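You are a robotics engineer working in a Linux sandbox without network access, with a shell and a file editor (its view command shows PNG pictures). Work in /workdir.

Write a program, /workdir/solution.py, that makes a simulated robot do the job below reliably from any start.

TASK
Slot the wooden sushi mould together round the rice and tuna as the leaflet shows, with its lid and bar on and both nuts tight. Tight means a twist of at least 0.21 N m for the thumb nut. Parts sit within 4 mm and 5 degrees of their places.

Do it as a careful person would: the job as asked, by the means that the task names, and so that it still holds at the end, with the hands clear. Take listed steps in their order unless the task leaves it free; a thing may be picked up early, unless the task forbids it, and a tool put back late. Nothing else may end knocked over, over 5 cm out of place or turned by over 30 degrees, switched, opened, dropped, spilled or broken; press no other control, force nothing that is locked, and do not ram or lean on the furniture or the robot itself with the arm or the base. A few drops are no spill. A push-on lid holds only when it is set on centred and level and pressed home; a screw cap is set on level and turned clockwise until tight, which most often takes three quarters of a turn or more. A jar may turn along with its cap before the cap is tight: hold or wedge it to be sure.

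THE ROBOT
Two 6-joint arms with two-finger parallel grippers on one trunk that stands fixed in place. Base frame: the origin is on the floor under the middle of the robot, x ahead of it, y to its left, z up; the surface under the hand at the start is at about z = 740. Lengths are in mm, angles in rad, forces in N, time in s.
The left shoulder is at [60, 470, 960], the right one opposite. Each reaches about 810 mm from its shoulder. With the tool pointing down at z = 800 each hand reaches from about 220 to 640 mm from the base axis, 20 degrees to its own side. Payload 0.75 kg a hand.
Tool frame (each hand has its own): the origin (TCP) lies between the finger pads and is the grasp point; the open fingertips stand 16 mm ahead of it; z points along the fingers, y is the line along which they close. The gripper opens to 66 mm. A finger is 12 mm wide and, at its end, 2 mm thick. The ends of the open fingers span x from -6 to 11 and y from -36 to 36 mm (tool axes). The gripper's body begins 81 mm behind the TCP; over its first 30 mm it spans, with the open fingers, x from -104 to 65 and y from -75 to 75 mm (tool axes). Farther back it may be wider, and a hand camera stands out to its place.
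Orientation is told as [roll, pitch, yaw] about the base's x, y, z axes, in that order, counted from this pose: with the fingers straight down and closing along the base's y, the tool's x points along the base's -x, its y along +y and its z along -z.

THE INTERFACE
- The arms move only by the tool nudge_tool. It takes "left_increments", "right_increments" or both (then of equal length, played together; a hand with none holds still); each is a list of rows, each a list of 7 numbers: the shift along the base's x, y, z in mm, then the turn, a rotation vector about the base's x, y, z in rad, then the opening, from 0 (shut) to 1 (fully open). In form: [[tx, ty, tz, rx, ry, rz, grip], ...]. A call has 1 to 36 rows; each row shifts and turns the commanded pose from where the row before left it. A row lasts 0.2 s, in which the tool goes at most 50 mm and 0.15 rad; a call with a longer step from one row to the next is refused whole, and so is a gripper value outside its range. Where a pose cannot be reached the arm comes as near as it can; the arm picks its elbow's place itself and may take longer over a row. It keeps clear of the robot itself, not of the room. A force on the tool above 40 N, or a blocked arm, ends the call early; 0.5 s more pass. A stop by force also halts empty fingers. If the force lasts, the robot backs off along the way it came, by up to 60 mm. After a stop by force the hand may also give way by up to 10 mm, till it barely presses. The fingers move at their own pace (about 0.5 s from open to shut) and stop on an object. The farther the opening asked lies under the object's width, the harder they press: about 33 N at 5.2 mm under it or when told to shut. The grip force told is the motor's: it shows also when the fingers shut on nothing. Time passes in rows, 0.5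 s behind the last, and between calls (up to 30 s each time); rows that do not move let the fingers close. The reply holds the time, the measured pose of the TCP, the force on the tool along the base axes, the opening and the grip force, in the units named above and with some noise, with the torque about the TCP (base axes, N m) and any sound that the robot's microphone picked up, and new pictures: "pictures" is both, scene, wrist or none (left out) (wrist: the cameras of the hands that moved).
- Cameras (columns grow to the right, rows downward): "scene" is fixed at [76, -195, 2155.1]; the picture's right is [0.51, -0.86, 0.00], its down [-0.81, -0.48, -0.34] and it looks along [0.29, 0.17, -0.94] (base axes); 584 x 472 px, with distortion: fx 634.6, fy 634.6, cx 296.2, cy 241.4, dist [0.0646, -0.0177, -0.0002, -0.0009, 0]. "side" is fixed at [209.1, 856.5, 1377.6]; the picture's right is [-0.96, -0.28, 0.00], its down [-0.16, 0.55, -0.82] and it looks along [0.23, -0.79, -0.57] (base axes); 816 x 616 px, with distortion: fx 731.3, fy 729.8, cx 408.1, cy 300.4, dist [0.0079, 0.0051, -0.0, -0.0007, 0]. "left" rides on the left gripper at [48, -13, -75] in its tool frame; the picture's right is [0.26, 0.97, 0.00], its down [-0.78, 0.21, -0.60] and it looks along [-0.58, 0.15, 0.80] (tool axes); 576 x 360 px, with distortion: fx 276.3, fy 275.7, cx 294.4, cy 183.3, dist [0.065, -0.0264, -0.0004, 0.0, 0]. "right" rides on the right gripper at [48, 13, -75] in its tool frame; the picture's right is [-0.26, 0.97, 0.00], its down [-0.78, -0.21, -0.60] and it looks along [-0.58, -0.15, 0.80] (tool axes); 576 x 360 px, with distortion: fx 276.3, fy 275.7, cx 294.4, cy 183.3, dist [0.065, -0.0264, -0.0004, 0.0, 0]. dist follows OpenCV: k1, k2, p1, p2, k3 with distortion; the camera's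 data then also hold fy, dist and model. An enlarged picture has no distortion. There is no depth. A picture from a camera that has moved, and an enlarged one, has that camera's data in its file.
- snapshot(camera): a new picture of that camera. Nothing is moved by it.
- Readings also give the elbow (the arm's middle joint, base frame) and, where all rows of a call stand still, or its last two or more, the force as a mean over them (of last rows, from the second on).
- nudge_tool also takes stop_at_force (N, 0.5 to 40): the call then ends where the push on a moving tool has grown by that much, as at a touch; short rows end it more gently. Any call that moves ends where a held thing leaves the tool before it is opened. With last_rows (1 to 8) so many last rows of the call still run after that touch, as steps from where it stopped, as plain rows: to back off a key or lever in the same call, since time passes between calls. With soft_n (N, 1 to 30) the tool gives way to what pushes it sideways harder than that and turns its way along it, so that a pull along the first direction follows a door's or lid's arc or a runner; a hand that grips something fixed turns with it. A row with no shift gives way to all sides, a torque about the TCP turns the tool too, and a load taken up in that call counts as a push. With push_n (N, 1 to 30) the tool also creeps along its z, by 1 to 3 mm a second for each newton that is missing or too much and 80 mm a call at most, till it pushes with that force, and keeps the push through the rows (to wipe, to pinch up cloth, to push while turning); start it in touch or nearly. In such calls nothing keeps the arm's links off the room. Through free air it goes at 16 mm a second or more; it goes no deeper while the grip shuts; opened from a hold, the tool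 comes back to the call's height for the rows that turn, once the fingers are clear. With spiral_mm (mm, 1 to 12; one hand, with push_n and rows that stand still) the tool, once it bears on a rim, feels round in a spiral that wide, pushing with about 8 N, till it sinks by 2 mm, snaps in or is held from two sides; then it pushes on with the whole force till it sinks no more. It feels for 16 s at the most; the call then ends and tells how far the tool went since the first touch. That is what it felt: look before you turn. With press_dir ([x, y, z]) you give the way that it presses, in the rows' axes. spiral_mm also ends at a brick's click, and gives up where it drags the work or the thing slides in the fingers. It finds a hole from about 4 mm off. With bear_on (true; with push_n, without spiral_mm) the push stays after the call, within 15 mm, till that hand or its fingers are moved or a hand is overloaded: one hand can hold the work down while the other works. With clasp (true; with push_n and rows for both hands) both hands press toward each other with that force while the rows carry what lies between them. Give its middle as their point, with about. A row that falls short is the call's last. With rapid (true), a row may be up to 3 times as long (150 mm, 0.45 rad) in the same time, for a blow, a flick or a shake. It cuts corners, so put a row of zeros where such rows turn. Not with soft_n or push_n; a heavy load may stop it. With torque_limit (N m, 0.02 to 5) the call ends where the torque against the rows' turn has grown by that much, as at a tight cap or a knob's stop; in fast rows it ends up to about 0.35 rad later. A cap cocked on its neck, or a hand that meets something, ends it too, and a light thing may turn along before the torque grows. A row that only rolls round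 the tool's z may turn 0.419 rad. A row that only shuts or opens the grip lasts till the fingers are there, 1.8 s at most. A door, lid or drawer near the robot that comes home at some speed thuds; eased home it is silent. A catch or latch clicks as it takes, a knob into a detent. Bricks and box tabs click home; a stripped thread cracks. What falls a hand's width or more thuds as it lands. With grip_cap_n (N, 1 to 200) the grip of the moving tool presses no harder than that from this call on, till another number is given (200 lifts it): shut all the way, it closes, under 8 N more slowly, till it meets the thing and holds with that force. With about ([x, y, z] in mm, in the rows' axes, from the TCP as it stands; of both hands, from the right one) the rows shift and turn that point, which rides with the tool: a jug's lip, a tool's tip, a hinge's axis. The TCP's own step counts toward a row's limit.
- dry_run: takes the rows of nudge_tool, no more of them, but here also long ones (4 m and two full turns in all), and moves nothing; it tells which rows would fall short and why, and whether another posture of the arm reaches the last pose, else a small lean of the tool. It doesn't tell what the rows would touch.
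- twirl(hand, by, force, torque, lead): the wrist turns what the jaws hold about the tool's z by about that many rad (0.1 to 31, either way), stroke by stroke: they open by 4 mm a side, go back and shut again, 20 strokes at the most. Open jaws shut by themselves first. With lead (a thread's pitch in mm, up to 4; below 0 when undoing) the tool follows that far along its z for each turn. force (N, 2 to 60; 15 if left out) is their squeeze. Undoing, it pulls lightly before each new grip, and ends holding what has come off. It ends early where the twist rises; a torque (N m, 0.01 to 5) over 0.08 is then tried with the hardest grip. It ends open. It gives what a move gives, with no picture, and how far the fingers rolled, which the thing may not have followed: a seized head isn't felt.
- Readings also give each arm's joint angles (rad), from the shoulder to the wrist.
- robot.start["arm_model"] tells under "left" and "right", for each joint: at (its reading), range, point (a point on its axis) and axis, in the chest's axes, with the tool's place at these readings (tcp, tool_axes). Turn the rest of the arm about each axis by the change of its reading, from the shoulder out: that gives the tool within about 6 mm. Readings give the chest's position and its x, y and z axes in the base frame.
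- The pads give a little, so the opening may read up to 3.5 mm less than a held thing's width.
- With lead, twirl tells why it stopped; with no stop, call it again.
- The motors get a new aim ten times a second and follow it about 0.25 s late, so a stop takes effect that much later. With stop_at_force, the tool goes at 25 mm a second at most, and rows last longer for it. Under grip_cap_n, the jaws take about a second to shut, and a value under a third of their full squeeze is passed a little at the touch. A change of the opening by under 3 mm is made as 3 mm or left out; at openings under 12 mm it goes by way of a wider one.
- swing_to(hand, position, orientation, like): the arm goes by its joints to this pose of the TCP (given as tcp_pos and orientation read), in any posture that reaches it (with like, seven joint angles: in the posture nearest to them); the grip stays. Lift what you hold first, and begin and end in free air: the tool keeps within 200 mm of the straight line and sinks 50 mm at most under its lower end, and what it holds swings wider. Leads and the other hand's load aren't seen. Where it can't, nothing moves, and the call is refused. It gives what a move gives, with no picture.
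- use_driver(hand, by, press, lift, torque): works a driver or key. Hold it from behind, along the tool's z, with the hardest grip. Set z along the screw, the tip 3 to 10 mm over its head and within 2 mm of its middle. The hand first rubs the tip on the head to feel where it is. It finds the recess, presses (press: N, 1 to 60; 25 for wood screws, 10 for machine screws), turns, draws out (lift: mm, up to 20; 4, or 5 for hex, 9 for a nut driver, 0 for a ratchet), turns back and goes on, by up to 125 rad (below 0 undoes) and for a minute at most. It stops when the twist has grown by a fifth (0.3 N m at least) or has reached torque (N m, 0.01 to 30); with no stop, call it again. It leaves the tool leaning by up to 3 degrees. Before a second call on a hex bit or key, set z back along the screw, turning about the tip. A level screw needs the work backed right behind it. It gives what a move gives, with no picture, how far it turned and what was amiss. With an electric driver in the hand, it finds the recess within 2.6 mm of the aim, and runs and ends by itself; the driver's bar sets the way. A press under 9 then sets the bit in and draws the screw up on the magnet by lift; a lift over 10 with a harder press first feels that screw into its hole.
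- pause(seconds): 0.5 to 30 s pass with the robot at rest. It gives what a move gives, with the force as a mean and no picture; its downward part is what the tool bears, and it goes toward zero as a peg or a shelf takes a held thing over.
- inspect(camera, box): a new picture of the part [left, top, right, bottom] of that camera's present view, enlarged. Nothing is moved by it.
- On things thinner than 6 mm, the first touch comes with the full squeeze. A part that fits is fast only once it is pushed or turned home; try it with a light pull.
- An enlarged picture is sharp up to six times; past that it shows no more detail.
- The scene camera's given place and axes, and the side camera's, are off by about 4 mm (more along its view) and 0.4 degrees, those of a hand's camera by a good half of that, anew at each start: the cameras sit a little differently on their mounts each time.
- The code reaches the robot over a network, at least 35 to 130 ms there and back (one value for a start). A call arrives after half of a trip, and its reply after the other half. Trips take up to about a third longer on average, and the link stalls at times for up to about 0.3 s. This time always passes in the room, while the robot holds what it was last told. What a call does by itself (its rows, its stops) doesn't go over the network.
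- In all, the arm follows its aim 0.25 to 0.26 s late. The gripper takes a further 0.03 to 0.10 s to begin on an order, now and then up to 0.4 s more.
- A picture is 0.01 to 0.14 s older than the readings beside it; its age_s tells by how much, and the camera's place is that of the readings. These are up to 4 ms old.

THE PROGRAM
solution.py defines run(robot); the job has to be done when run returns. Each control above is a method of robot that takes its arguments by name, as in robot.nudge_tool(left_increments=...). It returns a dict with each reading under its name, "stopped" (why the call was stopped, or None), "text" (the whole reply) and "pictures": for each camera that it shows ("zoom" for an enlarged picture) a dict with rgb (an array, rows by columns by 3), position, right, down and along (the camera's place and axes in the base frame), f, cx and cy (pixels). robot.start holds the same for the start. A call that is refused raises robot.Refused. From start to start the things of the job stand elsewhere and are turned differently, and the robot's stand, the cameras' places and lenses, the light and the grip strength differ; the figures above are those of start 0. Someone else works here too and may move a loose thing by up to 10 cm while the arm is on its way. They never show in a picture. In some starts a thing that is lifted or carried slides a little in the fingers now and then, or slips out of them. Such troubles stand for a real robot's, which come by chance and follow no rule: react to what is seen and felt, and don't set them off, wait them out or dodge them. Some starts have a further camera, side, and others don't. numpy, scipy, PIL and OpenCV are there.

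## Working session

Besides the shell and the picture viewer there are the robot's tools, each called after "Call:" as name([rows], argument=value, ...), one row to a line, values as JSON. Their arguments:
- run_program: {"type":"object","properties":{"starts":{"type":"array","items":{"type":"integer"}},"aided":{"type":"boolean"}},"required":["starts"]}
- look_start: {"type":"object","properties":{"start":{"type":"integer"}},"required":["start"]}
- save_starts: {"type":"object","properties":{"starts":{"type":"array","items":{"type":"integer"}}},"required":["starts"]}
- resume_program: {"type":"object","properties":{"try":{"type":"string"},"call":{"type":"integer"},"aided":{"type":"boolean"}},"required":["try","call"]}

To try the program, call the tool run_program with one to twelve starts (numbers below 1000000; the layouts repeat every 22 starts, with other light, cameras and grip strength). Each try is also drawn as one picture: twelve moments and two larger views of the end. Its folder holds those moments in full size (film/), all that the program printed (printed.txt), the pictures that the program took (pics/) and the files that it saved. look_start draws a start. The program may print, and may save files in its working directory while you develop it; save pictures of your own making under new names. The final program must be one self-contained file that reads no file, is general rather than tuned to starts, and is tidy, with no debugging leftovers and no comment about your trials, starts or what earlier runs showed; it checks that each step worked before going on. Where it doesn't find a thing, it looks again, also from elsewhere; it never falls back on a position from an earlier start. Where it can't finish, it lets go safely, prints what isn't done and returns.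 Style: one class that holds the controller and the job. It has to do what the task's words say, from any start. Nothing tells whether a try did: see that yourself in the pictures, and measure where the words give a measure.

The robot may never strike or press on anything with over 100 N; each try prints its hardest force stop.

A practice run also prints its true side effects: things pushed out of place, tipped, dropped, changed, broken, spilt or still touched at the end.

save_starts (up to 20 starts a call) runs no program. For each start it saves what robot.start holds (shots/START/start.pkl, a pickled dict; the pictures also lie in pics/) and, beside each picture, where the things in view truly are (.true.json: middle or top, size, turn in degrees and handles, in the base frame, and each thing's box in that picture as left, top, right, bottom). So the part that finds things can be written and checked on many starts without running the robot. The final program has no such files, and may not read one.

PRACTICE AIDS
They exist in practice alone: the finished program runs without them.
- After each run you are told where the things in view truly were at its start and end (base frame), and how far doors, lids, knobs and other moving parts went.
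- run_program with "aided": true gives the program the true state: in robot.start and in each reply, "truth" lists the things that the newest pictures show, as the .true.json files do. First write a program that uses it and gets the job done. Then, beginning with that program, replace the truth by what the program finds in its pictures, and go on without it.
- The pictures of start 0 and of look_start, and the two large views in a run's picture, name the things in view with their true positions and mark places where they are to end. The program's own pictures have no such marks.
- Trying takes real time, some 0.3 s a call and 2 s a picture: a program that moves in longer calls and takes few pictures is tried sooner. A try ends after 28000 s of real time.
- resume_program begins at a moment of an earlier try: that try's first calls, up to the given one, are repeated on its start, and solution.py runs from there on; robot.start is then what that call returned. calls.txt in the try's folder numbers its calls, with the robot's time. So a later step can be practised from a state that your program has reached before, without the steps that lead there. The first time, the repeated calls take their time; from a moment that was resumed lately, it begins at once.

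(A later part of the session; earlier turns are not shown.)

```bash
cd /workdir/dev; sed -n 1240,1600p main.py
```

```text
    def room(self, arm, angles, jaws, obstacles, load=()):
        """The arm's least clearance at these readings, with its load given as (solid, pose in the hand)."""
        solids = self.arm_solids(arm, angles, jaws)[:3]
        solids += [(model, solids[0][1] @ frame) for model, frame in load]
        backs = [(model, inverse(frame)) for model, frame in solids]
        return min(separation(model, other, back @ frame) - 4 * (model in (HAND_BODY, LINK))
                   for model, back in backs for other, frame in obstacles)

    def low_route(self, arm, start, end):
        """Poses that take a loaded hand from one to another, as low and as seldom over other things as can be."""
        joints = np.linspace(arm.angles, self.aim(arm, end), 12)
        headings = np.unwrap([heading(forward(arm.chain, angles)[0][:, 1]) for angles in joints])
        yaw, share = headings[-1] - headings[0], np.linspace(0, 1, 25)
        tilt = rotvec(pose(turn=-Z * yaw) @ end @ inverse(start))
        turns = np.array([(pose(turn=Z * yaw * each) @ pose(turn=tilt * each) @ start)[:3, :3] for each in share])
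        load = apply(self.relation(arm, arm.held)[0], arm.held.model.probes[::3])
        points = np.r_[load, fingers(round(arm.gap)).probes[::5], HAND_BODY.probes[::3], [WRIST]]
        points, relief = points @ turns.transpose(0, 2, 1), widened(self.relief(arm.held), 22)

        def judge(bends):
            curves = bent(np.r_[start[:2, 3], 0], np.r_[end[:2, 3], 200], bends, len(share))
            places = curves * (1, 1, 0)
            stages = (curves[..., 2] / 200 * (len(share) - 1)).round().astype(int).clip(0, len(share) - 1)
            swept = points[stages] + places[..., None, :]
            ground = over(relief, swept)
            places[..., 2] = (ground - swept[..., 2]).max(-1) + 25
            falls = places[..., 2] + swept[..., :len(load), 2].min(-1) - TABLE
            risks = falls / 40 + 4 * (ground[..., :len(load)] > self.where(self.board)[2, 3] + 12).mean(-1)
            risks += ((abs(norm(swept[..., -1, :] + places * Z - arm.shoulder) - 425) - 140).clip(0) / 10) ** 2
            steps = norm(np.diff(places, axis=1)) + 100 * abs(np.diff(share[stages]) * yaw)
            return (steps * (risks[:, 1:] + risks[:, :-1])).sum(1), places, stages

        best = least(lambda bends: judge(bends)[0], np.full(6, 80.0), self.random)
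        _, (places,), (stages,) = judge(best[None])
        places[[0, -1], 2] = np.maximum(places[[0, -1], 2], (start[2, 3], end[2, 3]))
        gone = np.r_[0, np.cumsum(norm(np.diff(places[:, :2], axis=0)) + 100 * abs(np.diff(share[stages]) * yaw))]
        places[:, 2] = (places[:, 2] - abs(gone[:, None] - gone)).max(1)
        return [pose(place, turn) for place, turn in zip(places, turns[stages])]

    def routes(self, arm, start, end):
        """Ways from one pose to another, as joint angles: for a load first a low one, then ever higher ones."""
        if arm.held:
            route = [arm.angles]
            for frame in self.low_route(arm, start, end):
                route.append(self.aim(arm, self.reachable(arm, frame), route[-1]))
            if np.abs(np.diff([*route, self.aim(arm, end)], axis=0)).max() < 1:
                yield route[1:]
        for rise in range(0, 181, 30):
            height = max(start[2, 3], end[2, 3]) + rise
            up, down = (self.aim(arm, self.reachable(arm, lifted(frame, height - frame[2, 3])), near)
                        for frame, near in ((start, arm.angles), (end, self.aim(arm, end))))
            yield [up, *self.line(arm, up, down, 25)]
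            if height > 1030:
                return

    def travel(self, arm, hand):
        """Takes the hand to a pose in free air, past whatever is in the way."""
        hand, obstacles = self.reachable(arm, hand), self.obstacles(arm.held) + self.arm_solids(self.other(arm))
        load, options = [(arm.held.model, self.relation(arm, arm.held)[0])] if arm.held else [], []
        for route in self.routes(arm, self.where(arm), hand):
            options.append((min(self.room(arm, angles, None, obstacles, load) for angles in route), route))
            if options[-1][0] > 18:
                break
        route = max(options, key=lambda option: option[0])[1]
        self.log('travel', arm.name, hand[:3, 3], 'room', round(max(o[0] for o in options)), 'try', len(options), np.array([(self.where(arm.parent) @ forward(arm.chain, q + self.state[arm.bias])[0])[:3, 3] for q in route[::4]]).round().astype(int).tolist() if arm.held else '')
        path = [arm.target]
        for angles in route:
            path += self.line(arm, path[-1], angles, 32)
        if not self.follow(arm, path[1:] + self.line(arm, path[-1], self.aim(arm, hand), 14)):
            raise Setback(f'the {arm.name} arm was stopped on its way')
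        if not arm.anchored:
            self.anchor(arm)

    def set_grip(self, arm, gap, squeeze=200):
        arm.grip = float(np.clip(gap / FULL_GAP, 0, 1))
        self.take(self.robot.nudge_tool(grip_cap_n=squeeze, **{
            arm.name + '_increments': [self.row(arm, arm.sent)] * (2 if gap else 8)}))

    def withdraw(self, arm):
        """Lifts the empty hand till its fingers have room to open fully, and opens them."""
        obstacles = self.obstacles()
        for rise in (45, 60, 75, 90):
            hand = self.reachable(arm, lifted(self.where(arm), rise))
            if self.room(arm, self.aim(arm, hand), fingers(FULL_GAP), obstacles) > 7:
                break
        self.go(arm, hand, pace=6)
        self.set_grip(arm, FULL_GAP)

    def view_pose(self, arm, target, azimuth, elevation, distance):
        """The hand's pose from which its camera sees the target just over the fingertips."""
        sight = -pose(turn=Z * azimuth)[:3, :3] @ (np.cos(elevation), 0, np.sin(elevation))
        ray = arm.camera.rest[:3, :3] @ unit(Z - 0.2 * Y)
        turn = Rotation.align_vectors([sight, unit(np.cross(Z, sight))], [ray, Y], weights=[100, 1])[0].as_matrix()
        return pose(target - sight * distance - turn @ arm.camera.rest[:3, 3], turn)

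    def stand_by(self, arm, hand):
        """Takes the open hand to this pose, unless it is there."""
        if norm(offset(self.where(arm), self.reachable(arm, hand)) * np.repeat((1, 150), 3)) > 30:
            arm.grip = 1.0
            self.travel(arm, hand)

    def look_from(self, arm, target):
        """Takes the hand to where its camera sees this point, and the scene camera still does."""
        obstacles, eye = self.obstacles() + self.arm_solids(self.other(arm)), self.where(self.scene)[:3, 3]
        options = []
        for swing, stance in itertools.product(np.linspace(-1.5, 1.5, 7), ((0.9, 330), (0.7, 450), (0.55, 600))):
            hand = self.view_pose(arm, target, heading(arm.shoulder - target) + swing, *stance)
            options.append((self.strain(arm, hand) + abs(swing) + stance[1] / 100 + self.random.random(), hand))
        for cost, hand in sorted(options, key=lambda option: option[0]):
            if cost < np.inf and self.feasible(arm, hand, FULL_GAP, obstacles, 24) and not any(
                    hides(model, apply(inverse(frame), eye), apply(inverse(frame), [target]), 50)
                    for model, frame in self.arm_solids(arm, self.aim(arm, hand))):
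                return self.stand_by(arm, hand)
        return self.park(arm)

    def park(self, arm):
        """Takes the hand back over the robot's deck, out of the scene camera's view of the table."""
        self.stand_by(arm, pinch((70, 190 * arm.side, 1010), -arm.side * np.pi / 2, 0))

    def park_both(self):
        first, second = sorted(self.arms, key=lambda each: each.side * self.where(each)[1, 3])
        with contextlib.suppress(Setback):
            self.park(first)
        self.park(second)
        self.park(first)

    def watch(self, arm):
        """Takes the hand to where its camera sees the other hand work at the mould."""
        self.stand_by(arm, self.view_pose(arm, apply(self.where(self.base), 60 * Z), arm.side, 0.6, 400))

    # -------------------------------------------------------------- choosing a grasp

    def strain(self, arm, hand, grace=0):
        """A cost for how far the arm must stretch or fold to have its hand at this pose."""
        away = norm(apply(hand, WRIST) - arm.shoulder)
        return np.inf if away > STRETCH + grace else (max(away - 520, 300 - away, 0) / 30) ** 2

    def feasible(self, arm, hand, gap, obstacles, margin=1.5, blunt=4.5):
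        """Whether the joints allow this pose with some play, and the arm touches nothing there."""
        angles, (lowest, highest) = self.aim(arm, hand), arm.chain.limits.T
        play = np.minimum(angles - lowest, highest - angles)
        return ((play > (0.2, 0.05, 0.3, 0.3, 0.2, 0.25)).all() and angles[4] > 0.3
                and self.room(arm, angles, fingers(gap, blunt), obstacles) > margin)

    def turns(self, seat):
        """The seat in each of the turns in which a part can go into it."""
        return [Record(**{**vars(seat), 'on': self.base, 'goal': seat.goal @ pose(turn=Z * spin), 'step': seat})
                for spin in spins(seat.kind)]

    def fittings(self, arm, hold, seat):
        """The turns of the seat that the arm reaches with a part that is held so, each with a cost."""
        if abs(hold[0, 3]) > 50 or seat.kind == 'nut' and hold[2, 2] > -0.997:
            return []
        base = self.where(self.base)
        costs = [(self.strain(arm, lifted(base @ turned.goal @ hold, seat.hover + 10)), turned)
                 for turned in self.turns(seat)]
        return [(cost, turned) for cost, turned in costs if cost < np.inf]

    def drop(self, seat, hold):
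        """From how high a part that is held so must be let go, for the fingertips to stay above the seat's floor."""
        return max(seat.floor - apply(seat.goal @ hold, fingers(12).probes)[:, 2].min(), 0)

    def fits_in(self, arm, part, seat, hold, width, margin=1.5):
        """Whether the seat is free, and the hand has room there to let go of the part, held across this width."""
        goal = self.where(seat.on) @ lifted(seat.goal, self.drop(seat, hold))
        free = all(separation(part.model, each.model, inverse(goal) @ self.where(each)) > 0
                   for each in self.loose() if each is not part)
        return free and self.feasible(arm, goal @ hold, width + RELEASE, self.obstacles(part), margin)

    def takes(self, arm, frame, grasp, others, spare=0):
        """Whether the arm has room for this grasp on a part that has this pose, among these other things."""
        return self.strain(arm, frame @ grasp.askew) < np.inf and all(
            self.feasible(arm, frame @ grasp.askew, gap, others, blunt=2.0) for gap in (grasp.gap + spare, grasp.width))

    def plan(self, part, seat):
        """The arm and grasp that take the part to its seat, or failing that, nearer to it; None if none does.

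        After grasps that have failed, the choice is partly by chance.
        """
        frame, others, options = self.where(part), self.obstacles(part), []
        for arm, quarters in itertools.product(self.arms, {0, lie(frame)}):
            for grasp in grasps(part.name, quarters):
                cost = grasp.cost + self.strain(arm, frame @ grasp.askew) + part.failures * self.random.random()
                if cost < np.inf and (frame @ grasp.askew)[2, 2] < 0.1:
                    goals = [(4 * DETOUR, 'aside'), *[(2 * DETOUR, 'over')] * grasp.aside] if quarters else [
                        (DETOUR, 'aside'), *self.fittings(arm, grasp.square, seat)]
                    options += [(cost + more, arm, grasp, goal) for more, goal in goals]
        takes = functools.lru_cache(maxsize=None)(lambda arm, grasp: self.takes(arm, frame, grasp, others))
        for cost, arm, grasp, goal in sorted(options, key=lambda option: option[0]):
            if takes(arm, grasp) and (
                    self.meeting(arm, part, grasp.square, grasp.width, seat) if goal == 'over' else
                    self.free_spot(arm, part, grasp.square, grasp, seat) if goal == 'aside' else
                    self.fits_in(arm, part, goal, grasp.square, grasp.width)):
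                self.log('PLAN', part.name, arm.name, 'cost', round(cost, 1), goal if isinstance(goal, str) else 'direct', grasp.square[:3, 3], 'pitch', round(grasp.pitch, 2), 'roll', grasp.roll, 'lie', grasp.quarters, 'gap', grasp.gap)
                return arm, grasp, goal == 'over'
        return None

    def meeting(self, giver, part, hold, width, seat):
        """An upright grasp for the other hand, and the part's pose in the air for it to take over; or None."""
        taker, obstacles = self.other(giver), self.obstacles(part)
        giving = [(fingers(width + OPENING), hold), (fingers(width), hold), (HAND_BODY, hold)]
        options = [(grasp.cost + DETOUR * (not self.fittings(taker, grasp.square, seat)), grasp)
                   for grasp in grasps(part.name) if not grasp.roll and abs(grasp.pitch) < 0.8]
        clear = (grasp for _, grasp in sorted(options, key=lambda option: option[0]) if all(
            separation(model, other, inverse(grasp.square) @ frame) > (25 if HAND_BODY in (model, other) else 4.5)
            for model in (fingers(grasp.gap), fingers(grasp.width), HAND_BODY) for other, frame in giving))
        for grasp in itertools.islice(clear, 4):
            ways = np.array([hold[:3, 2] - grasp.square[:3, 2], hold[:3, 2] + grasp.square[:3, 2] + 0.01 * X])
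            turn = Rotation.align_vectors([-Y * giver.side, -Z], unit(ways))[0].as_matrix()
            for scatter in np.linspace(0, 1, 25):
                step = scatter * self.random.standard_normal(6) * (40, 40, 20, 0.4, 0.4, 0.4)
                frame = pose((360, 0, 960) + step[:3], step[3:]) @ pose(turn=turn) @ pose(-grasp.square[:3, 3])
                taking = frame @ grasp.square
                if all(self.strain(arm, hand) < 1 and self.feasible(arm, hand, 50, obstacles, 20)
                       for arm, hand in ((giver, frame @ hold), (taker, taking), (taker, taking @ pose(-90 * Z)))):
                    return grasp, frame
        return None

    def pushes(self, part):
        """Ways to push a part past all else, the best first: through what point, which way, how far, to what pose."""
        frame, model = self.where(part), part.model
        flat, middle = level(model, Z, heading(frame[:, 0]), lie(frame))[:3, :3], apply(frame, model.middle)
        # A part that leans on the board's edge is best pushed up on to it.
        downhill = frame[:3, :3] @ flat[2] * (1, 1, 0)
        leans = norm(downhill) > 0.1
        others, found = self.obstacles(part, *[self.board] * int(leans)), []
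        for turn, length, aside in itertools.product(np.arange(48) * np.pi / 24, (35, 55, 75), (0, -0.42, 0.42)):
            way, lever = pose(turn=Z * turn)[:3, 0], aside * model.size[0] * flat[:, 0]
            face = 1 if aside else np.argmax(abs(way @ flat) / model.size)
            if part.name != 'nut' and abs(way @ flat)[face] < 0.88 or aside and model.size[0] < 100:
                continue
            swing = np.cross(lever, way) / (lever @ lever + model.size[0] ** 2 / 12)
            steps = [pose(middle + lever + way * gone + 3 * Z, swing * gone) @ pose(-middle - lever)
                     for gone in np.linspace(length, 8, 4)]
            if all(separation(model, other, inverse(step @ frame) @ place) > -1
                   for step in steps for other, place in others):
                place = apply(steps[0], middle)
                ends = apply(steps[0] @ frame, np.outer((-1, 1), X * HOLDS[part.name].reach))
                cost = length + 150 * leans * way @ unit(downhill) + norm(place - (430, 0, TABLE)) / 4 + 50 * abs(aside)
                cost += 2 * max(min(norm(ends - arm.shoulder).min() for arm in self.arms), 580)
                found.append(Record(cost=cost + 20 * self.random.random(), through=middle + lever, way=way,
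                                    length=length, place=place, turn=steps[0][:3, :3] @ flat))
        if found:
            places, turns = np.array([push.place for push in found]), np.array([push.turn for push in found])
            for push, end in zip(found, self.rests(part, places, turns)):
                push.end = end
        return sorted(found, key=lambda push: push.cost)

    def poking(self, places, turn):
        """Arms whose fingertips reach these places, each with the hand's poses there; the most upright first."""
        leans = sorted(itertools.product(np.linspace(-0.9, 0.9, 13), spins('nut')),
                       key=lambda lean: abs(lean[0]) + abs(wrap(lean[1], np.pi / 2)) / 2)
        for (pitch, spin), arm in itertools.product(leans, self.arms):
            tips = pinch((0, 0, 0), turn + spin, pitch) @ pose(-FINGERTIP)
            if all(self.strain(arm, pose(place) @ tips) < 5 for place in places[[0, -1]]):
                yield arm, [pose(place) @ tips for place in places]

    def pushing(self, part, push, ground):
        """Arms, and the poses in which their shut fingers push a part so: from behind, or else bearing on its top."""
        frame, count = self.where(part), round(push.length / 2.5)
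        places = push.through + np.outer(np.arange(-80, count) * 2.5, push.way)
        touch = np.argmax((abs(apply(inverse(frame), places) - part.model.middle) < part.model.size / 2 + 1).all(1))
        behind, above = places[touch - 10:touch + count].copy(), places[80:]
        by_handle = part.name == 'lid' and not lie(frame)
        behind[:, 2] = np.maximum(over(ground, behind[None])[0] + 3, (push.through[2] + 5) * by_handle)
        for arm, hands in self.poking(behind, heading(push.way)):
            gaps = np.array([separation(fingers(0), part.model, inverse(hand) @ frame) for hand in hands[:16]])
            if gaps.min() < -1.5 and gaps[0] > 5:
                hands = hands[np.argmax(gaps < 5) - 1:][:count + 4]
                yield arm, [lifted(hand, max(hands[3][2, 3] - 9 - hand[2, 3], 0)) for hand in hands]
        if part.name not in SQUEEZED and leaning(frame) < 0.1:
            above[:, 2] = tops(part.model, frame, above[:1]) - 3
            yield from self.poking(np.r_[above[:1] + 8 * Z, above], heading(push.way))

    def shove(self, part):
        """Pushes a part that no hand can take to where one can, or failing that, elsewhere."""
        others, ground, pushes = self.obstacles(part), widened(self.relief(part), 8), self.pushes(part)
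        plain = [grasp for grasp in grasps(part.name, lie(self.where(part))) if not grasp.roll and grasp.cost < 11]
        plain = [plain[index] for index in self.random.permutation(len(plain))[:24]]
        good = (push for push in pushes if any(
            self.strain(arm, push.end @ grasp.askew) < 5 and self.takes(arm, push.end, grasp, others, 6)
            for grasp in plain for arm in self.arms))
        ways = ((push, *way) for push in itertools.chain(good, pushes) for way in self.pushing(part, push, ground))
        for push, arm, hands in ways:
            if all(self.feasible(arm, hand, 0, others, blunt=2.0) for hand in hands[::3]):
                break
        else:
            raise Setback(f'no hand can take the {part.name}')
        back = inverse(self.where(part))
        self.log('SHOVE', part.name, arm.name, hands[0][:3, 3], hands[0][:3, 2], push.way * push.length, push.through - self.where(part)[:3, 3])
        self.watch(self.other(arm))
        self.close_in(arm, part, back @ hands[0], 0)
        self.follow(arm, [self.aim(arm, self.where(part) @ back @ hand, arm.target) for hand in hands], 0.005)
        self.go(arm, pose(8 * Z - 8 * push.way) @ self.where(arm), pace=4)
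        self.place(part, *self.lying(part, push.end))
        self.withdraw(arm)

    # -------------------------------------------------------------- taking and setting down

    def find_again(self, arm, part):
        """Makes sure through the hand's camera that a part is about where it is taken to be."""
        lean = leaning(self.where(part))
        if self.sight(arm.camera, part, NUDGED + spread((0, 0, 15 * lean), np.degrees(lean) / 2)) is False:
            part.doubtful = True
            raise Setback(f'the {part.name} is not where it was')

    def close_in(self, arm, part, hold, gap, back=Z):
        """Brings the open fingers round a part, looking on the way; hold is the hand's pose in the part's frame."""
        def hand(away=0):
            return pose(back * away) @ self.where(part) @ hold

        self.set_grip(arm, FULL_GAP)
        self.travel(arm, hand(90))
        self.find_again(arm, part)
        if self.strain(arm, hand(), 6) == np.inf or not self.feasible(arm, hand(), gap, self.obstacles(), -1):
            raise Setback(f'the {part.name} has to be taken another way')
        self.set_grip(arm, gap)
        self.go(arm, hand(50), pace=12)
        self.glide(arm, hand(25), 25 * back)
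        self.find_again(arm, part)
        for attempt in range(8):
            self.glide(arm, hand(), 25 * back, learn=0.006)
            self.find_again(arm, part)
            miss = np.abs((self.where(arm) - hand())[:3, 3])
            self.log('  close_in', (self.where(arm) - hand())[:3, 3])
            if (miss < np.array([1.5, 1.5, 0.8]) * (1 + attempt / 4)).all():
                return
            if attempt and miss[2] > 5:
                break
        raise Setback(f'the fingers do not get round the {part.name}')

    def slide_doubt(self, arm):
        across = carried(self.relation(arm, arm.held)[0])
        return across @ SLID @ across.T

    def holding(self, arm):
        return arm.gap > arm.grasp.width - 6

    def check_hold(self, arm, around=None):
        """Makes sure that the part is still in the fingers, and looks whether it has slid there; False if unseen.

        Given points to look at, the other hand's camera looks too.
        """
        part = arm.held
        if not self.holding(arm):
            raise Setback(f'the {part.name} is not in the fingers')
        seen = [self.sight(arm.camera, part, self.slide_doubt(arm))]
        if around is not None:
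            seen.append(self.sight(self.other(arm).camera, part, self.slide_doubt(arm), around))
            if not any(seen):
                self.find_in_hand(arm)
        self.log('  hold', seen, arm.gap, offset(np.eye(4), pose(turn=DOWN) @ self.relation(part, arm)[0]) * np.repeat((1, 57.3), 3))
        return any(seen)

    def find_in_hand(self, arm):
        """Looks whether the held part has slid or swung far in the fingers."""
        part, frame, tips = arm.held, self.relation(arm, arm.held)[0], pose(FINGERTIP)
        sights = self.sights([self.other(arm).camera], self.corners([part], 60)) + self.sights([arm.camera], None)
        frames = [tips @ pose(turn=Y * swing) @ inverse(tips) @ frame @ pose(X * shift)
                  for swing in np.linspace(-1.1, 1.1, 11) for shift in (-30, -15, 0, 15, 30)]
        best = max((self.trial(part, (arm, each, carried(each) @ SLID @ carried(each).T), sights) for each in frames),
```

```bash
cd /workdir/dev; sed -n 1600,1950p main.py
```

```text
        best = max((self.trial(part, (arm, each, carried(each) @ SLID @ carried(each).T), sights) for each in frames),
                   key=lambda find: find.merit)
        self.log('  IN HAND', best.merit, offset(frame, best.guess[1]) * np.repeat((1, 57.3), 3))
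        if best.merit > FAIR:
            self.place(part, *best.guess)
            raise Setback(f'the {part.name} has swung in the fingers')

    def grip(self, arm, part, grasp, back=Z):
        """Shuts the fingers on a part, coming from this side."""
        self.close_in(arm, part, grasp.askew, grasp.gap, back)
        self.set_grip(arm, 0, HOLDS[part.name].squeeze)
        if not -6 < arm.gap - grasp.width < 4:
            raise Setback(f'the fingers have missed the {part.name}')
        arm.held, arm.grasp, part.seat = part, grasp, None
        part.model = part.model if grasp.quarters else SQUEEZED.get(part.name, part.model)
        self.attach(part, arm)
        # The fingers bring the part into their middle and square it.
        line = part.rest[:3, :3] @ grasp.square[:3, 1]
        square = Rotation.align_vectors([Y], [line])[0].as_matrix()
        part.rest = pose(FINGERTIP, square) @ pose(-FINGERTIP) @ part.rest
        part.rest[1, 3] -= apply(part.rest, grasp.square[:3, 3])[1]
        across = carried(part.rest)
        self.loosen(part, across @ spread(0.6, (0.8, 0.8, 0.5)) @ across.T * (1 + 30 * abs(grasp.roll)) ** 2)

    def pick(self, arm, part, grasp):
        self.grip(arm, part, grasp)
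        self.go(arm, lifted(self.where(arm), 35), pace=5)
        self.check_hold(arm)
        self.look(arm.camera)

    def hand_over(self, giver, seat):
        """Has the other hand take a part that had fallen over by its top, and returns that hand."""
        part, taker, hold = giver.held, self.other(giver), self.relation(giver.held, giver)[0]
        grasp, frame = self.meeting(giver, part, hold, giver.grasp.width, seat) or (None, None)
        if not grasp:
            raise Setback(f'the other hand cannot take the {part.name}')
        self.log('HANDOVER', grasp.square[:3, 3], round(grasp.pitch, 2), (frame @ hold)[:3, 2:].T, (frame @ grasp.square)[:3, 2:].T)
        self.park(taker)
        self.travel(giver, frame @ hold)
        self.loosen(part, self.slide_doubt(giver) / 50)
        self.check_hold(giver)
        try:
            self.grip(taker, part, grasp, -(frame @ grasp.square)[:3, 2])
        finally:
            self.film(part)
            free, width = (giver, giver.grasp.width) if taker.held else (taker, grasp.width)
            free.held = None
            self.set_grip(free, width + OPENING)
            self.go(free, self.where(free) @ pose(-70 * Z), pace=5)
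        self.check_hold(taker)
        self.park(giver)
        self.watch(giver)
        return taker

    def inspect_work(self, arm, part):
        """Looks at a part that was just let go through both hands' cameras; True if one of them finds it."""
        found = self.sight(self.other(arm).camera, part, SETTLED, self.corners([part], 35))
        return self.sight(arm.camera, part, SETTLED * (not found)) or found

    def carrying(self, arm, seat, rise=0.0):
        """The hand's pose at which the part that it holds is this high over the seat."""
        return self.where(seat.on) @ lifted(seat.goal, rise) @ self.relation(arm.held, arm)[0]

    def astray(self, part, seat, rise=0.0):
        """How far each corner of the part is from its place, along the axes of what it is to sit on."""
        return apply(self.relation(seat.on, part)[0], part.model.box) - apply(lifted(seat.goal, rise), part.model.box)

    def align(self, arm, seat):
        """Holds the part right over its seat."""
        part, lead = arm.held, self.where(seat.on)[:3, :3] @ seat.lead
        for attempt in range(12):
            if not self.glide(arm, self.carrying(arm, seat, seat.hover), lead, learn=0.008 if attempt else 0.02):
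                raise Setback(f'the {part.name} has met something over its place')
            limit = seat.fit * (1 + attempt / 8)
            first = np.abs(self.astray(part, seat, seat.hover)).max(0)
            if attempt % 4 == 0 or first[:2].max() < limit:
                self.check_hold(arm, self.corners([part], 35))
                miss = np.abs(self.astray(part, seat, seat.hover)).max(0)
                self.log('  align', attempt, first, miss)
                if miss[:2].max() < limit and miss[2] < 3:
                    return

    def lower(self, arm, seat, bottom):
        """Lowers the part from its hover in short steps, and wiggles it where it is held up."""
        def lag():
            self.log('  lower', round(rise), self.astray(arm.held, seat, rise).mean(0), np.abs(self.astray(arm.held, seat, rise)).max(0), self.reply[arm.name + '_contact_force'])
            return self.astray(arm.held, seat, rise)[:, 2].mean()

        for rise in np.linspace(seat.hover, bottom, int((seat.hover - bottom) / 5) + 2)[1:]:
            self.go(arm, self.carrying(arm, seat, rise), pace=2.0, learn=0)
            if lag() < 2.2 or not seat.entry:
                self.learn(arm, 0.005 * (rise > seat.entry))
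                self.jolt((0 < rise < seat.entry) / 30)
                continue
            self.jolt()
            if rise + lag() < seat.entry - 10 or not any(
                    self.wiggle(arm, self.carrying(arm, seat, rise - radius), radius) and lag() < 2.2
                    for radius in (1.5, 2.5, 3.5)):
                break

    def check_base(self, arm):
        """Makes sure where the base is, first of all through the camera of the hand that watches this one."""
        if not any(self.sight(camera, self.base, NUDGED, self.corners([self.base], 20))
                   for camera in (self.other(arm).camera, self.scene, arm.camera)):
            raise Setback('the base is not where it was')

    def let_go(self, arm, parent):
        """Opens the fingers and lifts the hand off."""
        part, arm.held = arm.held, None
        part.model = MODELS[part.name]
        self.attach(part, parent)
        self.set_grip(arm, arm.grasp.width + (OPENING if arm.grasp.width > 20 else RELEASE))
        self.withdraw(arm)
        self.loosen(part, spread(1, 1))

    def set_down(self, arm, seat):
        """Sets the part into its seat and lets go of it."""
        part = arm.held
        self.travel(arm, pose(self.where(seat.on)[:3, :3] @ seat.lead) @ self.carrying(arm, seat, seat.hover + 5))
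        self.loosen(part, self.slide_doubt(arm) / 50)
        if seat.step:
            self.check_base(arm)
        self.check_hold(arm, self.corners([part], 60))
        part.seat = seat if seat.step else None
        for _ in range(3):
            self.align(arm, seat)
            self.lower(arm, seat, self.drop(seat, self.relation(part, arm)[0]))
            if seat.entry:
                self.check_base(arm)
            self.loosen(part, self.slide_doubt(arm) / 50)
            seen, miss = self.check_hold(arm, self.corners([part], 35)), self.astray(part, seat)
            bottom = self.drop(seat, self.relation(part, arm)[0])
            self.log('  down', miss.mean(0), np.abs(miss).max(0), 'bottom', bottom)
            self.film(part)
            deep = miss[:, 2].max() < max(bottom + 6 * (miss[:, 2].mean() < bottom + 2.5), seat.entry - 4)
            if not seat.step or seen and deep and norm(miss.mean(0)[:2]) < seat.slack + 2:
                break
            self.go(arm, self.carrying(arm, seat, seat.hover + 5), pace=4, learn=0)
        else:
            raise Setback(f'the {part.name} does not go in')
        for _ in range(3):
            # Fingertips below the floor would push the food aside as they open.
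            excess = seat.floor - apply(self.relation(seat.on, arm)[0], fingers(12).probes)[:, 2].min()
            self.log('  excess', excess)
            if excess > 0.5:
                self.go(arm, lifted(self.where(arm), excess), pace=0.7, learn=0)
        self.let_go(arm, seat.on)
        fall = max(miss[:, 2].mean() - 3, 0)
        self.loosen(part, spread((0, 0, fall / 2), (0, fall / 8, 0)))
        self.jolt(0.2 * bool(seat.entry))
        found = self.inspect_work(arm, part)
        self.log('  RELEASED', part.name, found, offset(seat.goal, self.relation(seat.on, part)[0]) * np.repeat((1, 57.3), 3))
        if not found:
            raise Setback(f'the {part.name} is not where it was let go')

    def pressing(self, part, along):
        """An arm, and its pose with the shut fingertips on the part's top, at most so far along it."""
        options, obstacles, pitches = [], self.obstacles(part), np.linspace(-0.6, 0.6, 9)
        for arm, share, spin, pitch in itertools.product(self.arms, (1, 0.5, 0), spins('bar'), pitches):
            tips = pinch((share * along, 0, HOLDS[part.name].top + 5 * abs(pitch)), spin, pitch)
            hand = self.where(part) @ tips @ pose(-FINGERTIP)
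            far = norm(offset(self.where(arm), hand) * np.repeat((1, 60), 3))
            options.append((self.strain(arm, hand) + 4 * pitch ** 2 + 8 * (1 - share) + far / 40, arm, hand))
        for cost, arm, hand in sorted(options, key=lambda option: option[0]):
            if cost < np.inf and self.feasible(arm, hand, 0, obstacles, 4):
                return arm, hand
        raise Setback(f'no hand can press the {part.name} home')

    def press_home(self, part):
        """Presses a part that stands proud in its seat down with the shut fingers, unless it leans out of it."""
        for depth in (5, 9, 13, 17):
            miss = offset(part.seat.goal, self.relation(self.base, part)[0])
            home = miss[2] < 1.5 and self.astray(part, part.seat)[:, 2].max() < 2.6
            if home or abs(miss[3]) > 0.14 and part.name != 'bar':
                return
            arm, hand = self.pressing(part, HOLDS[part.name].reach * np.clip(-miss[4] / 0.012, -1, 1))
            self.watch(self.other(arm))
            self.set_grip(arm, 0)
            self.travel(arm, lifted(hand, 30))
            self.glide(arm, lifted(hand, 3), 20 * Z)
            pressed = pose(self.where(part)[:3, 0] * np.clip(-3 * miss[0], -4, 4) - Z * (depth + miss[2])) @ hand
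            self.go(arm, pressed, pace=2.0, learn=0)
            self.log('  press', depth, (self.where(arm) - hand)[:3, 3], self.reply[arm.name + '_contact_force'])
            self.wiggle(arm, pressed, 2.0)
            self.log('  press', (self.where(arm) - hand)[:3, 3], self.reply[arm.name + '_contact_force'])
            self.go(arm, lifted(hand, 8), pace=4)
            self.withdraw(arm)
            doubt = spread((1, 0.5, 1), 1) + np.diag(miss ** 2) / 2
            self.place(part, self.base, moved(part.seat.goal, miss / 2), doubt)
            self.jolt()
            self.check_base(arm)
            found = self.inspect_work(arm, part)
            self.log('  PRESSED', part.name, found, offset(part.seat.goal, self.relation(self.base, part)[0]) * np.repeat((1, 57.3), 3))
            if not found:
                raise Setback(f'the {part.name} is not where it was pressed')

    def spots(self, part, quarters):
        """Level places for a part, as (support, pose on it): for a nut the fitted bar, else the board and table."""
        turns = [level(part.model, (0, 0, 0), turn, quarters) for turn in spins('nut')]
        for bar in self.parts:
            if (bar.name, part.name, quarters) == ('bar', 'nut', 0) and bar.done:
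                return [(bar, pose((x, 0, bar.model.high[2])) @ turn) for x in range(-60, 61, 20) for turn in turns]
        found, edge = [], self.board.model.high
        for x, y, turn in itertools.product(range(-500, 501, 25), range(-250, 126, 25), turns):
            corners = np.abs(apply(turn, part.model.box) + (x, y, 0))[:, :2]
            if (corners < edge[:2] - 8).all() or (corners > edge[:2] + 20).all(0).any():
                found.append((self.board, pose((x, y, edge[2] * (corners < edge[:2]).all())) @ turn))
        return found

    def free_spot(self, arm, part, hold, grasp, seat):
        """A spot for a part that is held so, from where a hand can take it on well to this seat; or None."""
        above, options = lifted(self.where(self.base) @ seat.goal, seat.hover) @ pose(turn=DOWN), []
        next_arm = min(self.arms, key=lambda each: norm(apply(above, WRIST) - each.shoulder) - 70 * (each is arm))
        spots, now = self.spots(part, grasp.quarters), self.where(part) @ hold
        on, under = spots[0][0], self.where(spots[0][0])
        for _, goal in spots:
            hand, again = under @ goal @ hold, pose((under @ goal)[:3, 3], DOWN)
            options.append((self.strain(arm, hand) + 2 * self.strain(next_arm, again, 150)
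                            + norm(hand[:3, 3] - now[:3, 3]) / 100 + (1 - hand[:3, 1] @ now[:3, 1]), goal))
        others = [(model, frame) for model, frame in self.obstacles(part, self.board, on) if model is not DESK]
        for cost, goal in sorted(options, key=lambda option: option[0]):
            back, room = inverse(under @ goal), 22 if on is self.board else 10
            spot = Record(on=on, goal=goal, step=None, entry=0, hover=8, lead=25 * Z, fit=room / 4, floor=0)
            if (cost < np.inf and all(separation(part.model, model, back @ frame) > room for model, frame in others)
                    and self.fits_in(arm, part, spot, hold, grasp.width)):
                self.log('  spot', (under @ goal)[:3, 3], cost)
                return spot
        return None

    def put_aside(self, arm, seat):
        """Puts the held part down where a hand can take it on well to this seat."""
        spot = self.free_spot(arm, arm.held, self.relation(arm.held, arm)[0], arm.grasp, seat)
        if not spot:
            raise Setback(f'there is no room to put the {arm.held.name} down')
        self.set_down(arm, spot)

    def deliver(self, arm, seat):
        """Sets the held part into the seat, turned the way that suits the hand's hold, or aside if no way does."""
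        hold = self.relation(arm.held, arm)[0]
        for _, turned in sorted(self.fittings(arm, hold, seat), key=lambda option: option[0]):
            if self.fits_in(arm, arm.held, turned, hold, arm.grasp.width, -2):
                return self.set_down(arm, turned)
        return self.put_aside(arm, seat)

    # -------------------------------------------------------------- bringing the base within reach

    def base_is_ready(self):
        """Whether the base lies flat on the table, before the board and along it."""
        flat = self.relation(self.board, self.base)[0]
        beyond = apply(flat, self.base.model.box)[:, 1].max() - self.board.model.low[1]
        self.log('ready?', beyond, flat[:3, 3], np.degrees(rotvec(flat)))
        return -35 < beyond < -1 and abs(flat[1, 0]) < 0.15

    def route(self):
        """Poses in which the base slides off the board, to lie before it and along it, past the other parts."""
        board, flat = self.where(self.board), self.relation(self.board, self.base)[0]
        deck = strung(np.array([DECK.high[0], -400, 0]), np.array([DECK.high[0], 400, 0]))[::4]
        points = [apply(self.where(part), part.model.probes[::3]) for part in self.parts
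                  if part not in (self.base, self.board)]
        points = apply(inverse(board), np.concatenate([deck, *points])) @ (1, 1j, 0)
        start, half = np.r_[flat[:2, 3], 150 * heading(flat[:, 0])], self.base.model.high
        middle, front = apply(inverse(board), (270, -30, 0))[0], self.board.model.low[1] - half[1] - 12

        def judge(turn, tries):
            paths = bent(start, np.array([middle, front, 150 * turn]) + tries[:, None, 6:] * X, tries[:, :6], 17)
            local = (points - paths @ [[1], [1j], [0]]) * np.exp(-1j * paths[..., 2:] / 150)
            gaps = np.maximum(abs(local.real) - half[0], abs(local.imag) - half[1])
            return (((15 - gaps.min(2)).clip(0) ** 2).sum(1) / 30 + norm(np.diff(paths, axis=1)).sum(1) / 40
                    + (tries[:, 6] / 25) ** 2 + np.diff(paths[..., 1]).clip(0).sum(1) / 10), paths

        routes = [judge(turn, least(lambda tries: judge(turn, tries)[0], np.full(7, 40.0), self.random)[None])
                  for turn in (-np.pi, 0, np.pi) if abs(150 * turn - start[2]) < 300]
        path = min(routes, key=lambda route: route[0][0])[1][0]
        self.log('route', path[0], path[-1])
        tilt = rotvec(pose(turn=-Z * start[2] / 150) @ flat)
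        return [board @ pose((x, y, flat[2, 3] * left), Z * turn / 150) @ pose(turn=tilt * left)
                for (x, y, turn), left in zip(path, np.linspace(1, 0, len(path)))]

    def post_holds(self, frames, facing):
        """Each hand's pose on a post, in the base's frame, that is good at all these poses of the base; or None."""
        found, obstacles = {}, [self.obstacles(self.base) + [(self.base.model, frame)] for frame in frames]
        for arm in self.arms:
            holds = [(4 * pitch ** 2, pinch((POST * arm.side * facing, 0, 66), spin, pitch))
                     for spin in spins('nut') for pitch in np.linspace(-0.8, 0.8, 9)]
            holds = [(cost + max(self.strain(arm, frame @ hold) for frame in frames), hold) for cost, hold in holds]
            for cost, hold in sorted(holds, key=lambda option: option[0]):
                if cost == np.inf:
                    return None
                angles = np.array([self.aim(arm, frame @ hold) for frame in frames])
                if np.ptp(angles[:, 5]) < 3 and all(self.feasible(arm, frame @ hold, 45, near, 8)
                                                    for frame, near in zip(frames, obstacles)):
                    found[arm] = hold
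                    self.log('post', arm.name, cost, np.arccos(-hold[2, 2]))
                    obstacles = [near + self.arm_solids(arm, each) for near, each in zip(obstacles, angles)]
                    break
            else:
                return None
        return found

    def slide_base(self):
        """Slides the base by its two posts toward where both hands reach all of it, as far as one grasp serves."""
        route = self.route()
        facing = np.sign(route[-1][1, 0])
        for count in (17, 11, 7, 4):
            holds = self.post_holds([route[0], route[count // 2], route[count - 1]], facing)
            if holds:
                break
        else:
            raise Setback('the hands cannot take the posts of the base')
        route = route[:count]
        self.log('stage', count)
        for arm in self.arms:
            self.close_in(arm, self.base, holds[arm], 45)
        for arm in self.arms:
            self.set_grip(arm, 0)
        self.log('posts', [arm.gap for arm in self.arms])
        if min(arm.gap for arm in self.arms) < 12:
            raise Setback('a hand has missed its post')
        holds = {arm: self.relation(self.base, arm)[0] for arm in self.arms}
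        posts = np.array([holds[arm][:3, 3] for arm in self.arms])
        lead, last = np.zeros(3), {arm: arm.angles for arm in self.arms}
        for frame in [*route[1:], *[route[-1]] * 3]:
            drawn = pose(frame[:3, 3] + lead * (1, 1, 0), Z * lead[2]) @ pose(turn=frame[:3, :3])
            ends = {arm: self.aim(arm, self.reachable(arm, drawn @ holds[arm]), last[arm]) for arm in self.arms}
            whole = self.send({arm: self.commands(arm, np.linspace(last[arm], ends[arm], 5)[1:]) for arm in self.arms})
            last = ends
            wanted, hands = apply(frame, posts), np.array([self.where(arm)[:3, 3] for arm in self.arms])
            askew = wrap(heading(wanted[0] - wanted[1]) - heading(hands[0] - hands[1]))
            miss = np.r_[(wanted - hands).mean(0)[:2], askew]
            lead = (lead + 0.6 * miss).clip((-40, -40, -0.25), (40, 40, 0.25))
            self.log('  slide', miss * (1, 1, 57.3), (wanted - hands)[:, 2], lead * (1, 1, 57.3), [self.reply[arm.name + '_contact_force'] for arm in self.arms], [arm.gap for arm in self.arms])
            if not whole or min(arm.gap for arm in self.arms) < 12:
                break
        self.send({arm: self.commands(arm, [arm.angles] * 3) for arm in self.arms})
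        frame = pose(-np.r_[miss[:2], 0]) @ frame @ pose(turn=Z * (np.pi * (frame[1, 0] < 0) - miss[2]))
        self.place(self.base, self.board, inverse(self.where(self.board)) @ frame, spread(5, 2))
        for arm in self.arms:
            self.set_grip(arm, 45)
        for arm in self.arms:
            self.go(arm, lifted(self.where(arm), 95), pace=10)
            self.set_grip(arm, FULL_GAP)
        for arm in self.arms:
            self.watch(arm)
        for camera in (self.scene, self.left.camera, self.right.camera):
            self.look(camera, self.corners([self.base]))

    # -------------------------------------------------------------- the nuts

    def round_nut(self, arm, nut, roll, rise=0.0):
        """The hand's pose round a nut on its stud, with the wrist rolled so far clockwise from its middle."""
        hand = self.where(self.base) @ pinch(nut.seat.step.goal[:3, 3] + Z * (FINGERTIP[2] + 0.5 + rise), 0, 0)
```

```bash
cd /workdir/dev; sed -n 1950,2280p main.py
```

```text
        hand = self.where(self.base) @ pinch(nut.seat.step.goal[:3, 3] + Z * (FINGERTIP[2] + 0.5 + rise), 0, 0)
        return hand @ pose(turn=Z * (roll - self.clockwise(arm)[5] * self.aim(arm, hand)[5]))

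    def clockwise(self, arm):
        """The change of the joints that rolls the hand clockwise by one rad."""
        return np.eye(6)[5] * np.sign(forward(arm.chain, arm.angles)[1][5, 5])

    def roll(self, arm, by, **options):
        path = arm.target + np.outer(np.linspace(0, by, int(abs(by) / 0.135) + 2)[1:], self.clockwise(arm))
        return self.follow(arm, list(path), 0, **options)

    def grip_nut(self, arm, nut, squeeze, depth=0.0):
        """Centres the fingers on the nut, so that they do not push the mould, and shuts them.

        With some depth it lies that much farther along the pads, which then bear more twist.
        """
        for attempt in range(6):
            hand = self.round_nut(arm, nut, -STROKE) @ pose(-depth * X)
            miss = np.abs((self.where(arm) - hand)[:3, 3])
            self.log('  centre', miss)
            if (miss < np.array([0.7, 0.7, 1.5]) * (1 + attempt / 4)).all():
                break
            self.glide(arm, hand, 15 * Z, learn=0.008)
        self.set_grip(arm, 0, squeeze)
        if not 26 < arm.gap < 32:
            raise Setback('the fingers do not hold the nut')

    def twist(self, arm):
        return abs(np.dot(self.reply[arm.name + '_moment'], arm.reading[:3, 2]))

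    def twist_on(self, arm):
        """Twists the gripped nut on in small steps till it is tight; returns the most twist that it stood.

        The fingers' hold comes and goes as they slip over a knurl, so the steps cover a whole one.
        """
        most, gap = 0, arm.gap
        for _ in range(round(KNURL / 0.014)):
            self.follow(arm, [arm.target + 0.014 * self.clockwise(arm)] * 3, 0)
            twists = [self.twist(arm)]
            while np.mean(twists) > max(most, FIRM) and len(twists) < 3:
                self.take(self.robot.pause(seconds=0.5))
                twists.append(self.twist(arm))
            most = max(most, np.mean(twists))
            self.log('    twist', np.round(twists, 2).tolist(), round(arm.angles[5], 3), arm.gap, self.reply[arm.name + '_gripper_force'])
            if most > TIGHT or arm.gap < gap - 1.3:
                break
        return most

    def screw_tight(self, nut):
        """Turns a nut down in strokes until it resists, and then tries its twist with the hardest grip."""
        arm = min(self.arms, key=lambda each: self.strain(each, self.round_nut(each, nut, 0), 100))
        gap, resists, twists = HOLDS['nut'].width + OPENING, False, []
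        self.watch(self.other(arm))
        self.set_grip(arm, gap)
        self.travel(arm, self.round_nut(arm, nut, -STROKE, 35))
        self.look(arm.camera)
        for _ in range(18):
            if resists:
                self.grip_nut(arm, nut, 200, depth=2.5)
                twists.append(self.twist_on(arm))
                self.log('TWIST', twists[-1])
                if twists[-1] > TIGHT or sum(twist > FIRM for twist in twists) > 2:
                    break
                resists = twists[-1] > SNUG
                self.set_grip(arm, gap)
                self.roll(arm, -KNURL)
                continue
            self.grip_nut(arm, nut, 22)
            resists = not self.roll(arm, 2 * STROKE, torque_limit=SNUG)
            self.log('STROKE', _, resists, round(arm.angles[5], 2), arm.gap, self.twist(arm), self.reply[arm.name + '_contact_force'])
            self.set_grip(arm, gap)
            if resists:
                self.go(arm, lifted(self.where(arm), 40))
                self.travel(arm, self.round_nut(arm, nut, -STROKE, 35))
                self.jolt()
                self.check_base(arm)
                self.look(arm.camera)
            else:
                self.roll(arm, -2 * STROKE)
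        else:
            # Upside down, a nut drops over the thread and spins on the bar.
            upturned = max(twists, default=0) < (SNUG + FIRM) / 2
            frame = level(nut.model, nut.seat.step.goal[:3, 3] - THREAD * Z, 0, 2 * upturned)
            self.place(nut, self.base, frame, spread(0.5, 0.5))
            nut.seat = None if upturned else nut.seat
            raise Setback('the nut does not get tight')
        self.set_grip(arm, gap)
        self.withdraw(arm)
        nut.seat.goal = lifted(nut.seat.step.goal, -THREAD)
        self.place(nut, self.base, lifted(nut.seat.goal, THREAD / 3), spread((0.3, 0.3, THREAD / 2), 0.3))
        self.jolt()
        self.check_base(arm)
        self.inspect_work(arm, nut)
        self.log('TIGHT', self.relation(self.base, nut)[0][:3, 3])

    # -------------------------------------------------------------- taking stock

    def tour(self, arm, stops):
        """Takes the hand's camera round the table, to so many places."""
        places = [(450, 0, 2.2), (520, 300, 2.9), (380, 280, 1.0), (300, 0, 1.6), (600, 120, 2.6), (620, 450, 3.1),
                  (450, 480, 3.1), (280, 400, 2.4), (270, 180, 1.2)]
        for x, y, azimuth in places[stops]:
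            self.park(self.other(arm))
            target = np.array([x, y * arm.side, TABLE + 20])
            self.stand_by(arm, self.view_pose(arm, target, arm.side * azimuth, 1.0, 360))
            yield arm.camera

    def calibrate(self):
        """Finds the parts through the scene camera, and learns each arm's errors from how they look through its own."""
        self.park_both()
        view = self.overview(self.scene)
        for part in list(self.lost):
            self.search(part, self.clues(view, part), view, closely=False)
            if self.board in self.lost:
                raise Setback('the board is not to be seen')
            view.frame, view.free = self.where(self.scene), self.free_pixels(view, self.scene)
        self.overview(self.scene)
        for arm in self.arms:
            self.find_fingertips(arm, self.photograph(arm.camera))
            for camera in self.tour(arm, slice(3)):
                self.look(camera)
            self.log(arm.name, self.state[arm.bias] * 57.3, 'doubt', np.sqrt(np.diag(self.doubt)[arm.bias]) * 57.3)
        self.clips = [(CLIPS[part.name], self.relation(self.board, part)[0])
                      for part in self.parts if part.name in CLIPS]
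        self.calibrated = True

    def track_down(self, part):
        """Looks closely for a lost part where it was last and where its colour shows, if need be from all round."""
        last, tried = self.where(part), []
        place = np.r_[apply(last, part.model.middle)[:2], TABLE]
        clue = Record(score=0.3, place=place, turn=heading(last[:, 0]), quarters=lie(last), scatter=25)
        clues = [clue] if part.parent else []
        self.park_both()
        for camera in itertools.chain([self.scene], *(self.tour(arm, slice(None)) for arm in self.arms)):
            view = self.overview(camera)
            clues += [clue for clue in self.clues(view, part)
                      if all(norm(clue.place - each.place) > 30 for each in tried)]
            self.search(part, clues, view, closely=True)
            clues, tried = [], tried + clues
            if part not in self.lost:
                break
        self.park_both()
        free = [turned for seat in self.free_seats(part) for turned in self.turns(seat)]
        for seat in free if part in self.parts else ():
            limits = seat.slack + 2, seat.slack + 2, max(seat.entry - 4, 4)
            if (np.abs(self.astray(part, seat)).max(0) < limits).all():
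                self.log('ADOPTED', part.name)
                self.attach(part, self.base)
                part.seat = seat
                break

    def recheck(self):
        """Makes sure that the loosely fitting parts of the last steps still sit right, or counts them as undone."""
        done = [part for part in map(self.occupant, SEATS) if part and part.done]
        for part in [part for part in done[-3:] if part.seat.slack < 4]:
            for arm in self.arms:
                self.watch(arm)
            seen = [self.sight(camera, part, SETTLED, self.corners([part], 40))
                    for camera in (self.left.camera, self.right.camera, self.scene)]
            self.log('RECHECK', part.name, seen, np.abs(self.astray(part, part.seat)).max(0))
            part.doubtful = False in seen and True not in seen
            part.done = not part.doubtful and self.sits(part, 1.5)
        undone = [index for index, part in enumerate(done) if not part.done]
        for part in done[min(undone, default=len(done)):]:
            if not part.done or part.name != done[undone[0]].name:
                part.seat, part.done = None, False

    def find_all(self):
        """Sees to it that the place of every part is known."""
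        def find_missing():
            for part in [part for part in self.parts if part.doubtful]:
                self.lose(part)
            for part in [part for part in self.lost if part not in sought]:
                sought.append(part)
                self.track_down(part)

        sought, fresh = [], not self.calibrated
        if fresh:
            self.calibrate()
        for part in self.parts:
            part.doubtful = part.doubtful or bool(part.seat) and not part.done
        find_missing()
        if not fresh:
            self.park_both()
            for part in [self.base, *self.loose()]:
                if part not in sought:
                    part.doubtful = self.sight(self.scene, part, NUDGED, self.corners([part], 60)) is False
            self.recheck()
            find_missing()

    def free_hands(self):
        """Puts down what a hand holds, in the end just where it is; notes what has slipped; lifts the hands clear."""
        for arm, part in [(arm, arm.held) for arm in self.arms if arm.held]:
            part.failures += self.holding(arm)
            if self.holding(arm) and part.failures < 3:
                self.go(arm, lifted(self.where(arm), 30), pace=4)
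                self.put_aside(arm, self.next_seat())
                continue
            if self.holding(arm):
                self.go(arm, lifted(self.where(arm), TABLE - self.corners([part])[:, 2].min()), 4, 0, stop_at_force=15)
            arm.held, part.model = None, MODELS[part.name]
            self.lose(part)
        for arm in self.arms:
            if self.where(arm)[2, 3] < TABLE + 180:
                self.set_grip(arm, min(arm.gap + RELEASE, FULL_GAP))
                self.withdraw(arm)

    # -------------------------------------------------------------- the job

    def occupant(self, seat):
        return next((part for part in self.parts if part.seat and part.seat.step is seat), None)

    def free_seats(self, part):
        return [seat for seat in SEATS if seat.kind == part.name and not self.occupant(seat)]

    def next_seat(self):
        return next((seat for seat in SEATS if not (self.occupant(seat) and self.occupant(seat).done)), None)

    def loose(self):
        return [part for part in self.parts if not part.seat and part not in (self.board, self.base)]

    def over_base(self, part, margin=0):
        points = apply(self.relation(self.base, part)[0], part.model.probes)
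        return (np.abs(points[:, :2]) < self.base.model.high[:2] + margin).all(1).any()

    def sits(self, part, leeway):
        miss = np.abs(self.astray(part, part.seat)).max(0)
        self.log('  sits', part.name, miss)
        return miss[:2].max() < part.seat.slack + leeway and miss[2] < 3.5

    def install(self, seat):
        """Takes the nearest part that suits the seat into it, or to where it can be taken better.

        What lies loose on the mould comes first, and is put aside if it is not for this seat.
        """
        place = (self.where(self.base) @ seat.goal)[:3, 3]
        parts = sorted(filter(self.over_base, self.loose()), key=lambda each: -self.corners([each])[:, 2].max())
        parts += sorted((part for part in self.loose() if part.name == seat.kind),
                        key=lambda each: norm(self.where(each)[:3, 3] - place) + 300 * each.failures)
        missing = [part.name for part in self.lost if part.parent and self.over_base(part, 30)]
        if missing or not parts:
            raise Setback(f'the {missing[0] if missing else seat.kind} is not to be found')
        part, suits = parts[0], parts[0].name == seat.kind
        seat = seat if suits else next(each for each in SEATS if each.kind == part.name)
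        plan = self.plan(part, seat)
        part.failures, part.doubtful = part.failures + 1, True
        if not plan:
            self.shove(part)
            self.find_all()
            return
        arm, grasp, turning = plan
        self.watch(self.other(arm))
        self.pick(arm, part, grasp)
        part.failures, part.doubtful = 0, False
        arm = self.hand_over(arm, seat) if turning else arm
        if suits and not arm.grasp.quarters:
            self.deliver(arm, seat)
        else:
            self.put_aside(arm, seat)

    def finish(self, part, tries):
        """Makes a part that is in its seat fast; one that sits badly counts as loose again."""
        if part.name == 'nut':
            self.screw_tight(part)
        elif part.name == 'bar':
            self.press_home(part)
        elif 'wall' in part.name:
            for wall in [part, *(each for each in self.parts if 'wall' in each.name and each.done)]:
                self.press_home(wall)
        miss = np.abs(self.astray(part, part.seat)).max(0)
        part.done = self.sits(part, min(0.2 * tries, 1))
        self.log('FINISH', part.name, part.done, miss)
        hopeless = miss[:2].max() > part.seat.slack + 2 or part.name in ('rice', 'tuna', 'lid')
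        if not part.done and part.name != 'nut' and hopeless:
            part.seat = None
        elif not part.done and tries % 2:
            raise Setback(f'the {part.name} is not home')

    def assemble(self):
        """Goes through the steps that are left."""
        if self.base in self.lost:
            raise Setback('the base is not to be found')
        for _ in range(4):
            if not any(part.seat for part in self.parts) and not self.base_is_ready():
                self.slide_base()
        self.mark('ready')
        while seat := self.next_seat():
            self.tries[seat] += 1
            if self.tries[seat] % 8 == 0:
                raise Setback(f'the {seat.kind} will not sit right')
            if self.occupant(seat):
                self.finish(self.occupant(seat), self.tries[seat] - 2)
                self.mark(f'seat{SEATS.index(seat)}')
            else:
                self.install(seat)

    def mark(self, *a):
        pass

    def work(self):
        """Does the job; after a setback it frees its hands, takes stock and goes on."""
        for arm in self.arms:
            self.anchor(arm)
        setbacks = collections.Counter()
        while max(setbacks.values(), default=0) < PATIENCE:
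            try:
                self.free_hands()
                self.find_all()
                self.assemble()
                break
            except (Setback, self.robot.Refused, ValueError) as setback:
                print(f'Setback: {setback}.')
                self.log('SETBACK', setback)
                self.mark('setback%d' % sum(setbacks.values()))
                setbacks[self.next_seat()] += 1
        for _ in range(3):
            with contextlib.suppress(Setback, self.robot.Refused):
                self.free_hands()
                self.park_both()
                break
        if self.next_seat():
            print(f'Not done: {", ".join(seat.kind for seat in SEATS[SEATS.index(self.next_seat()):])}.')
        else:
            print('The mould is together and both nuts are tight.')


def run(robot):
    MouldBuilder(robot).work()
```

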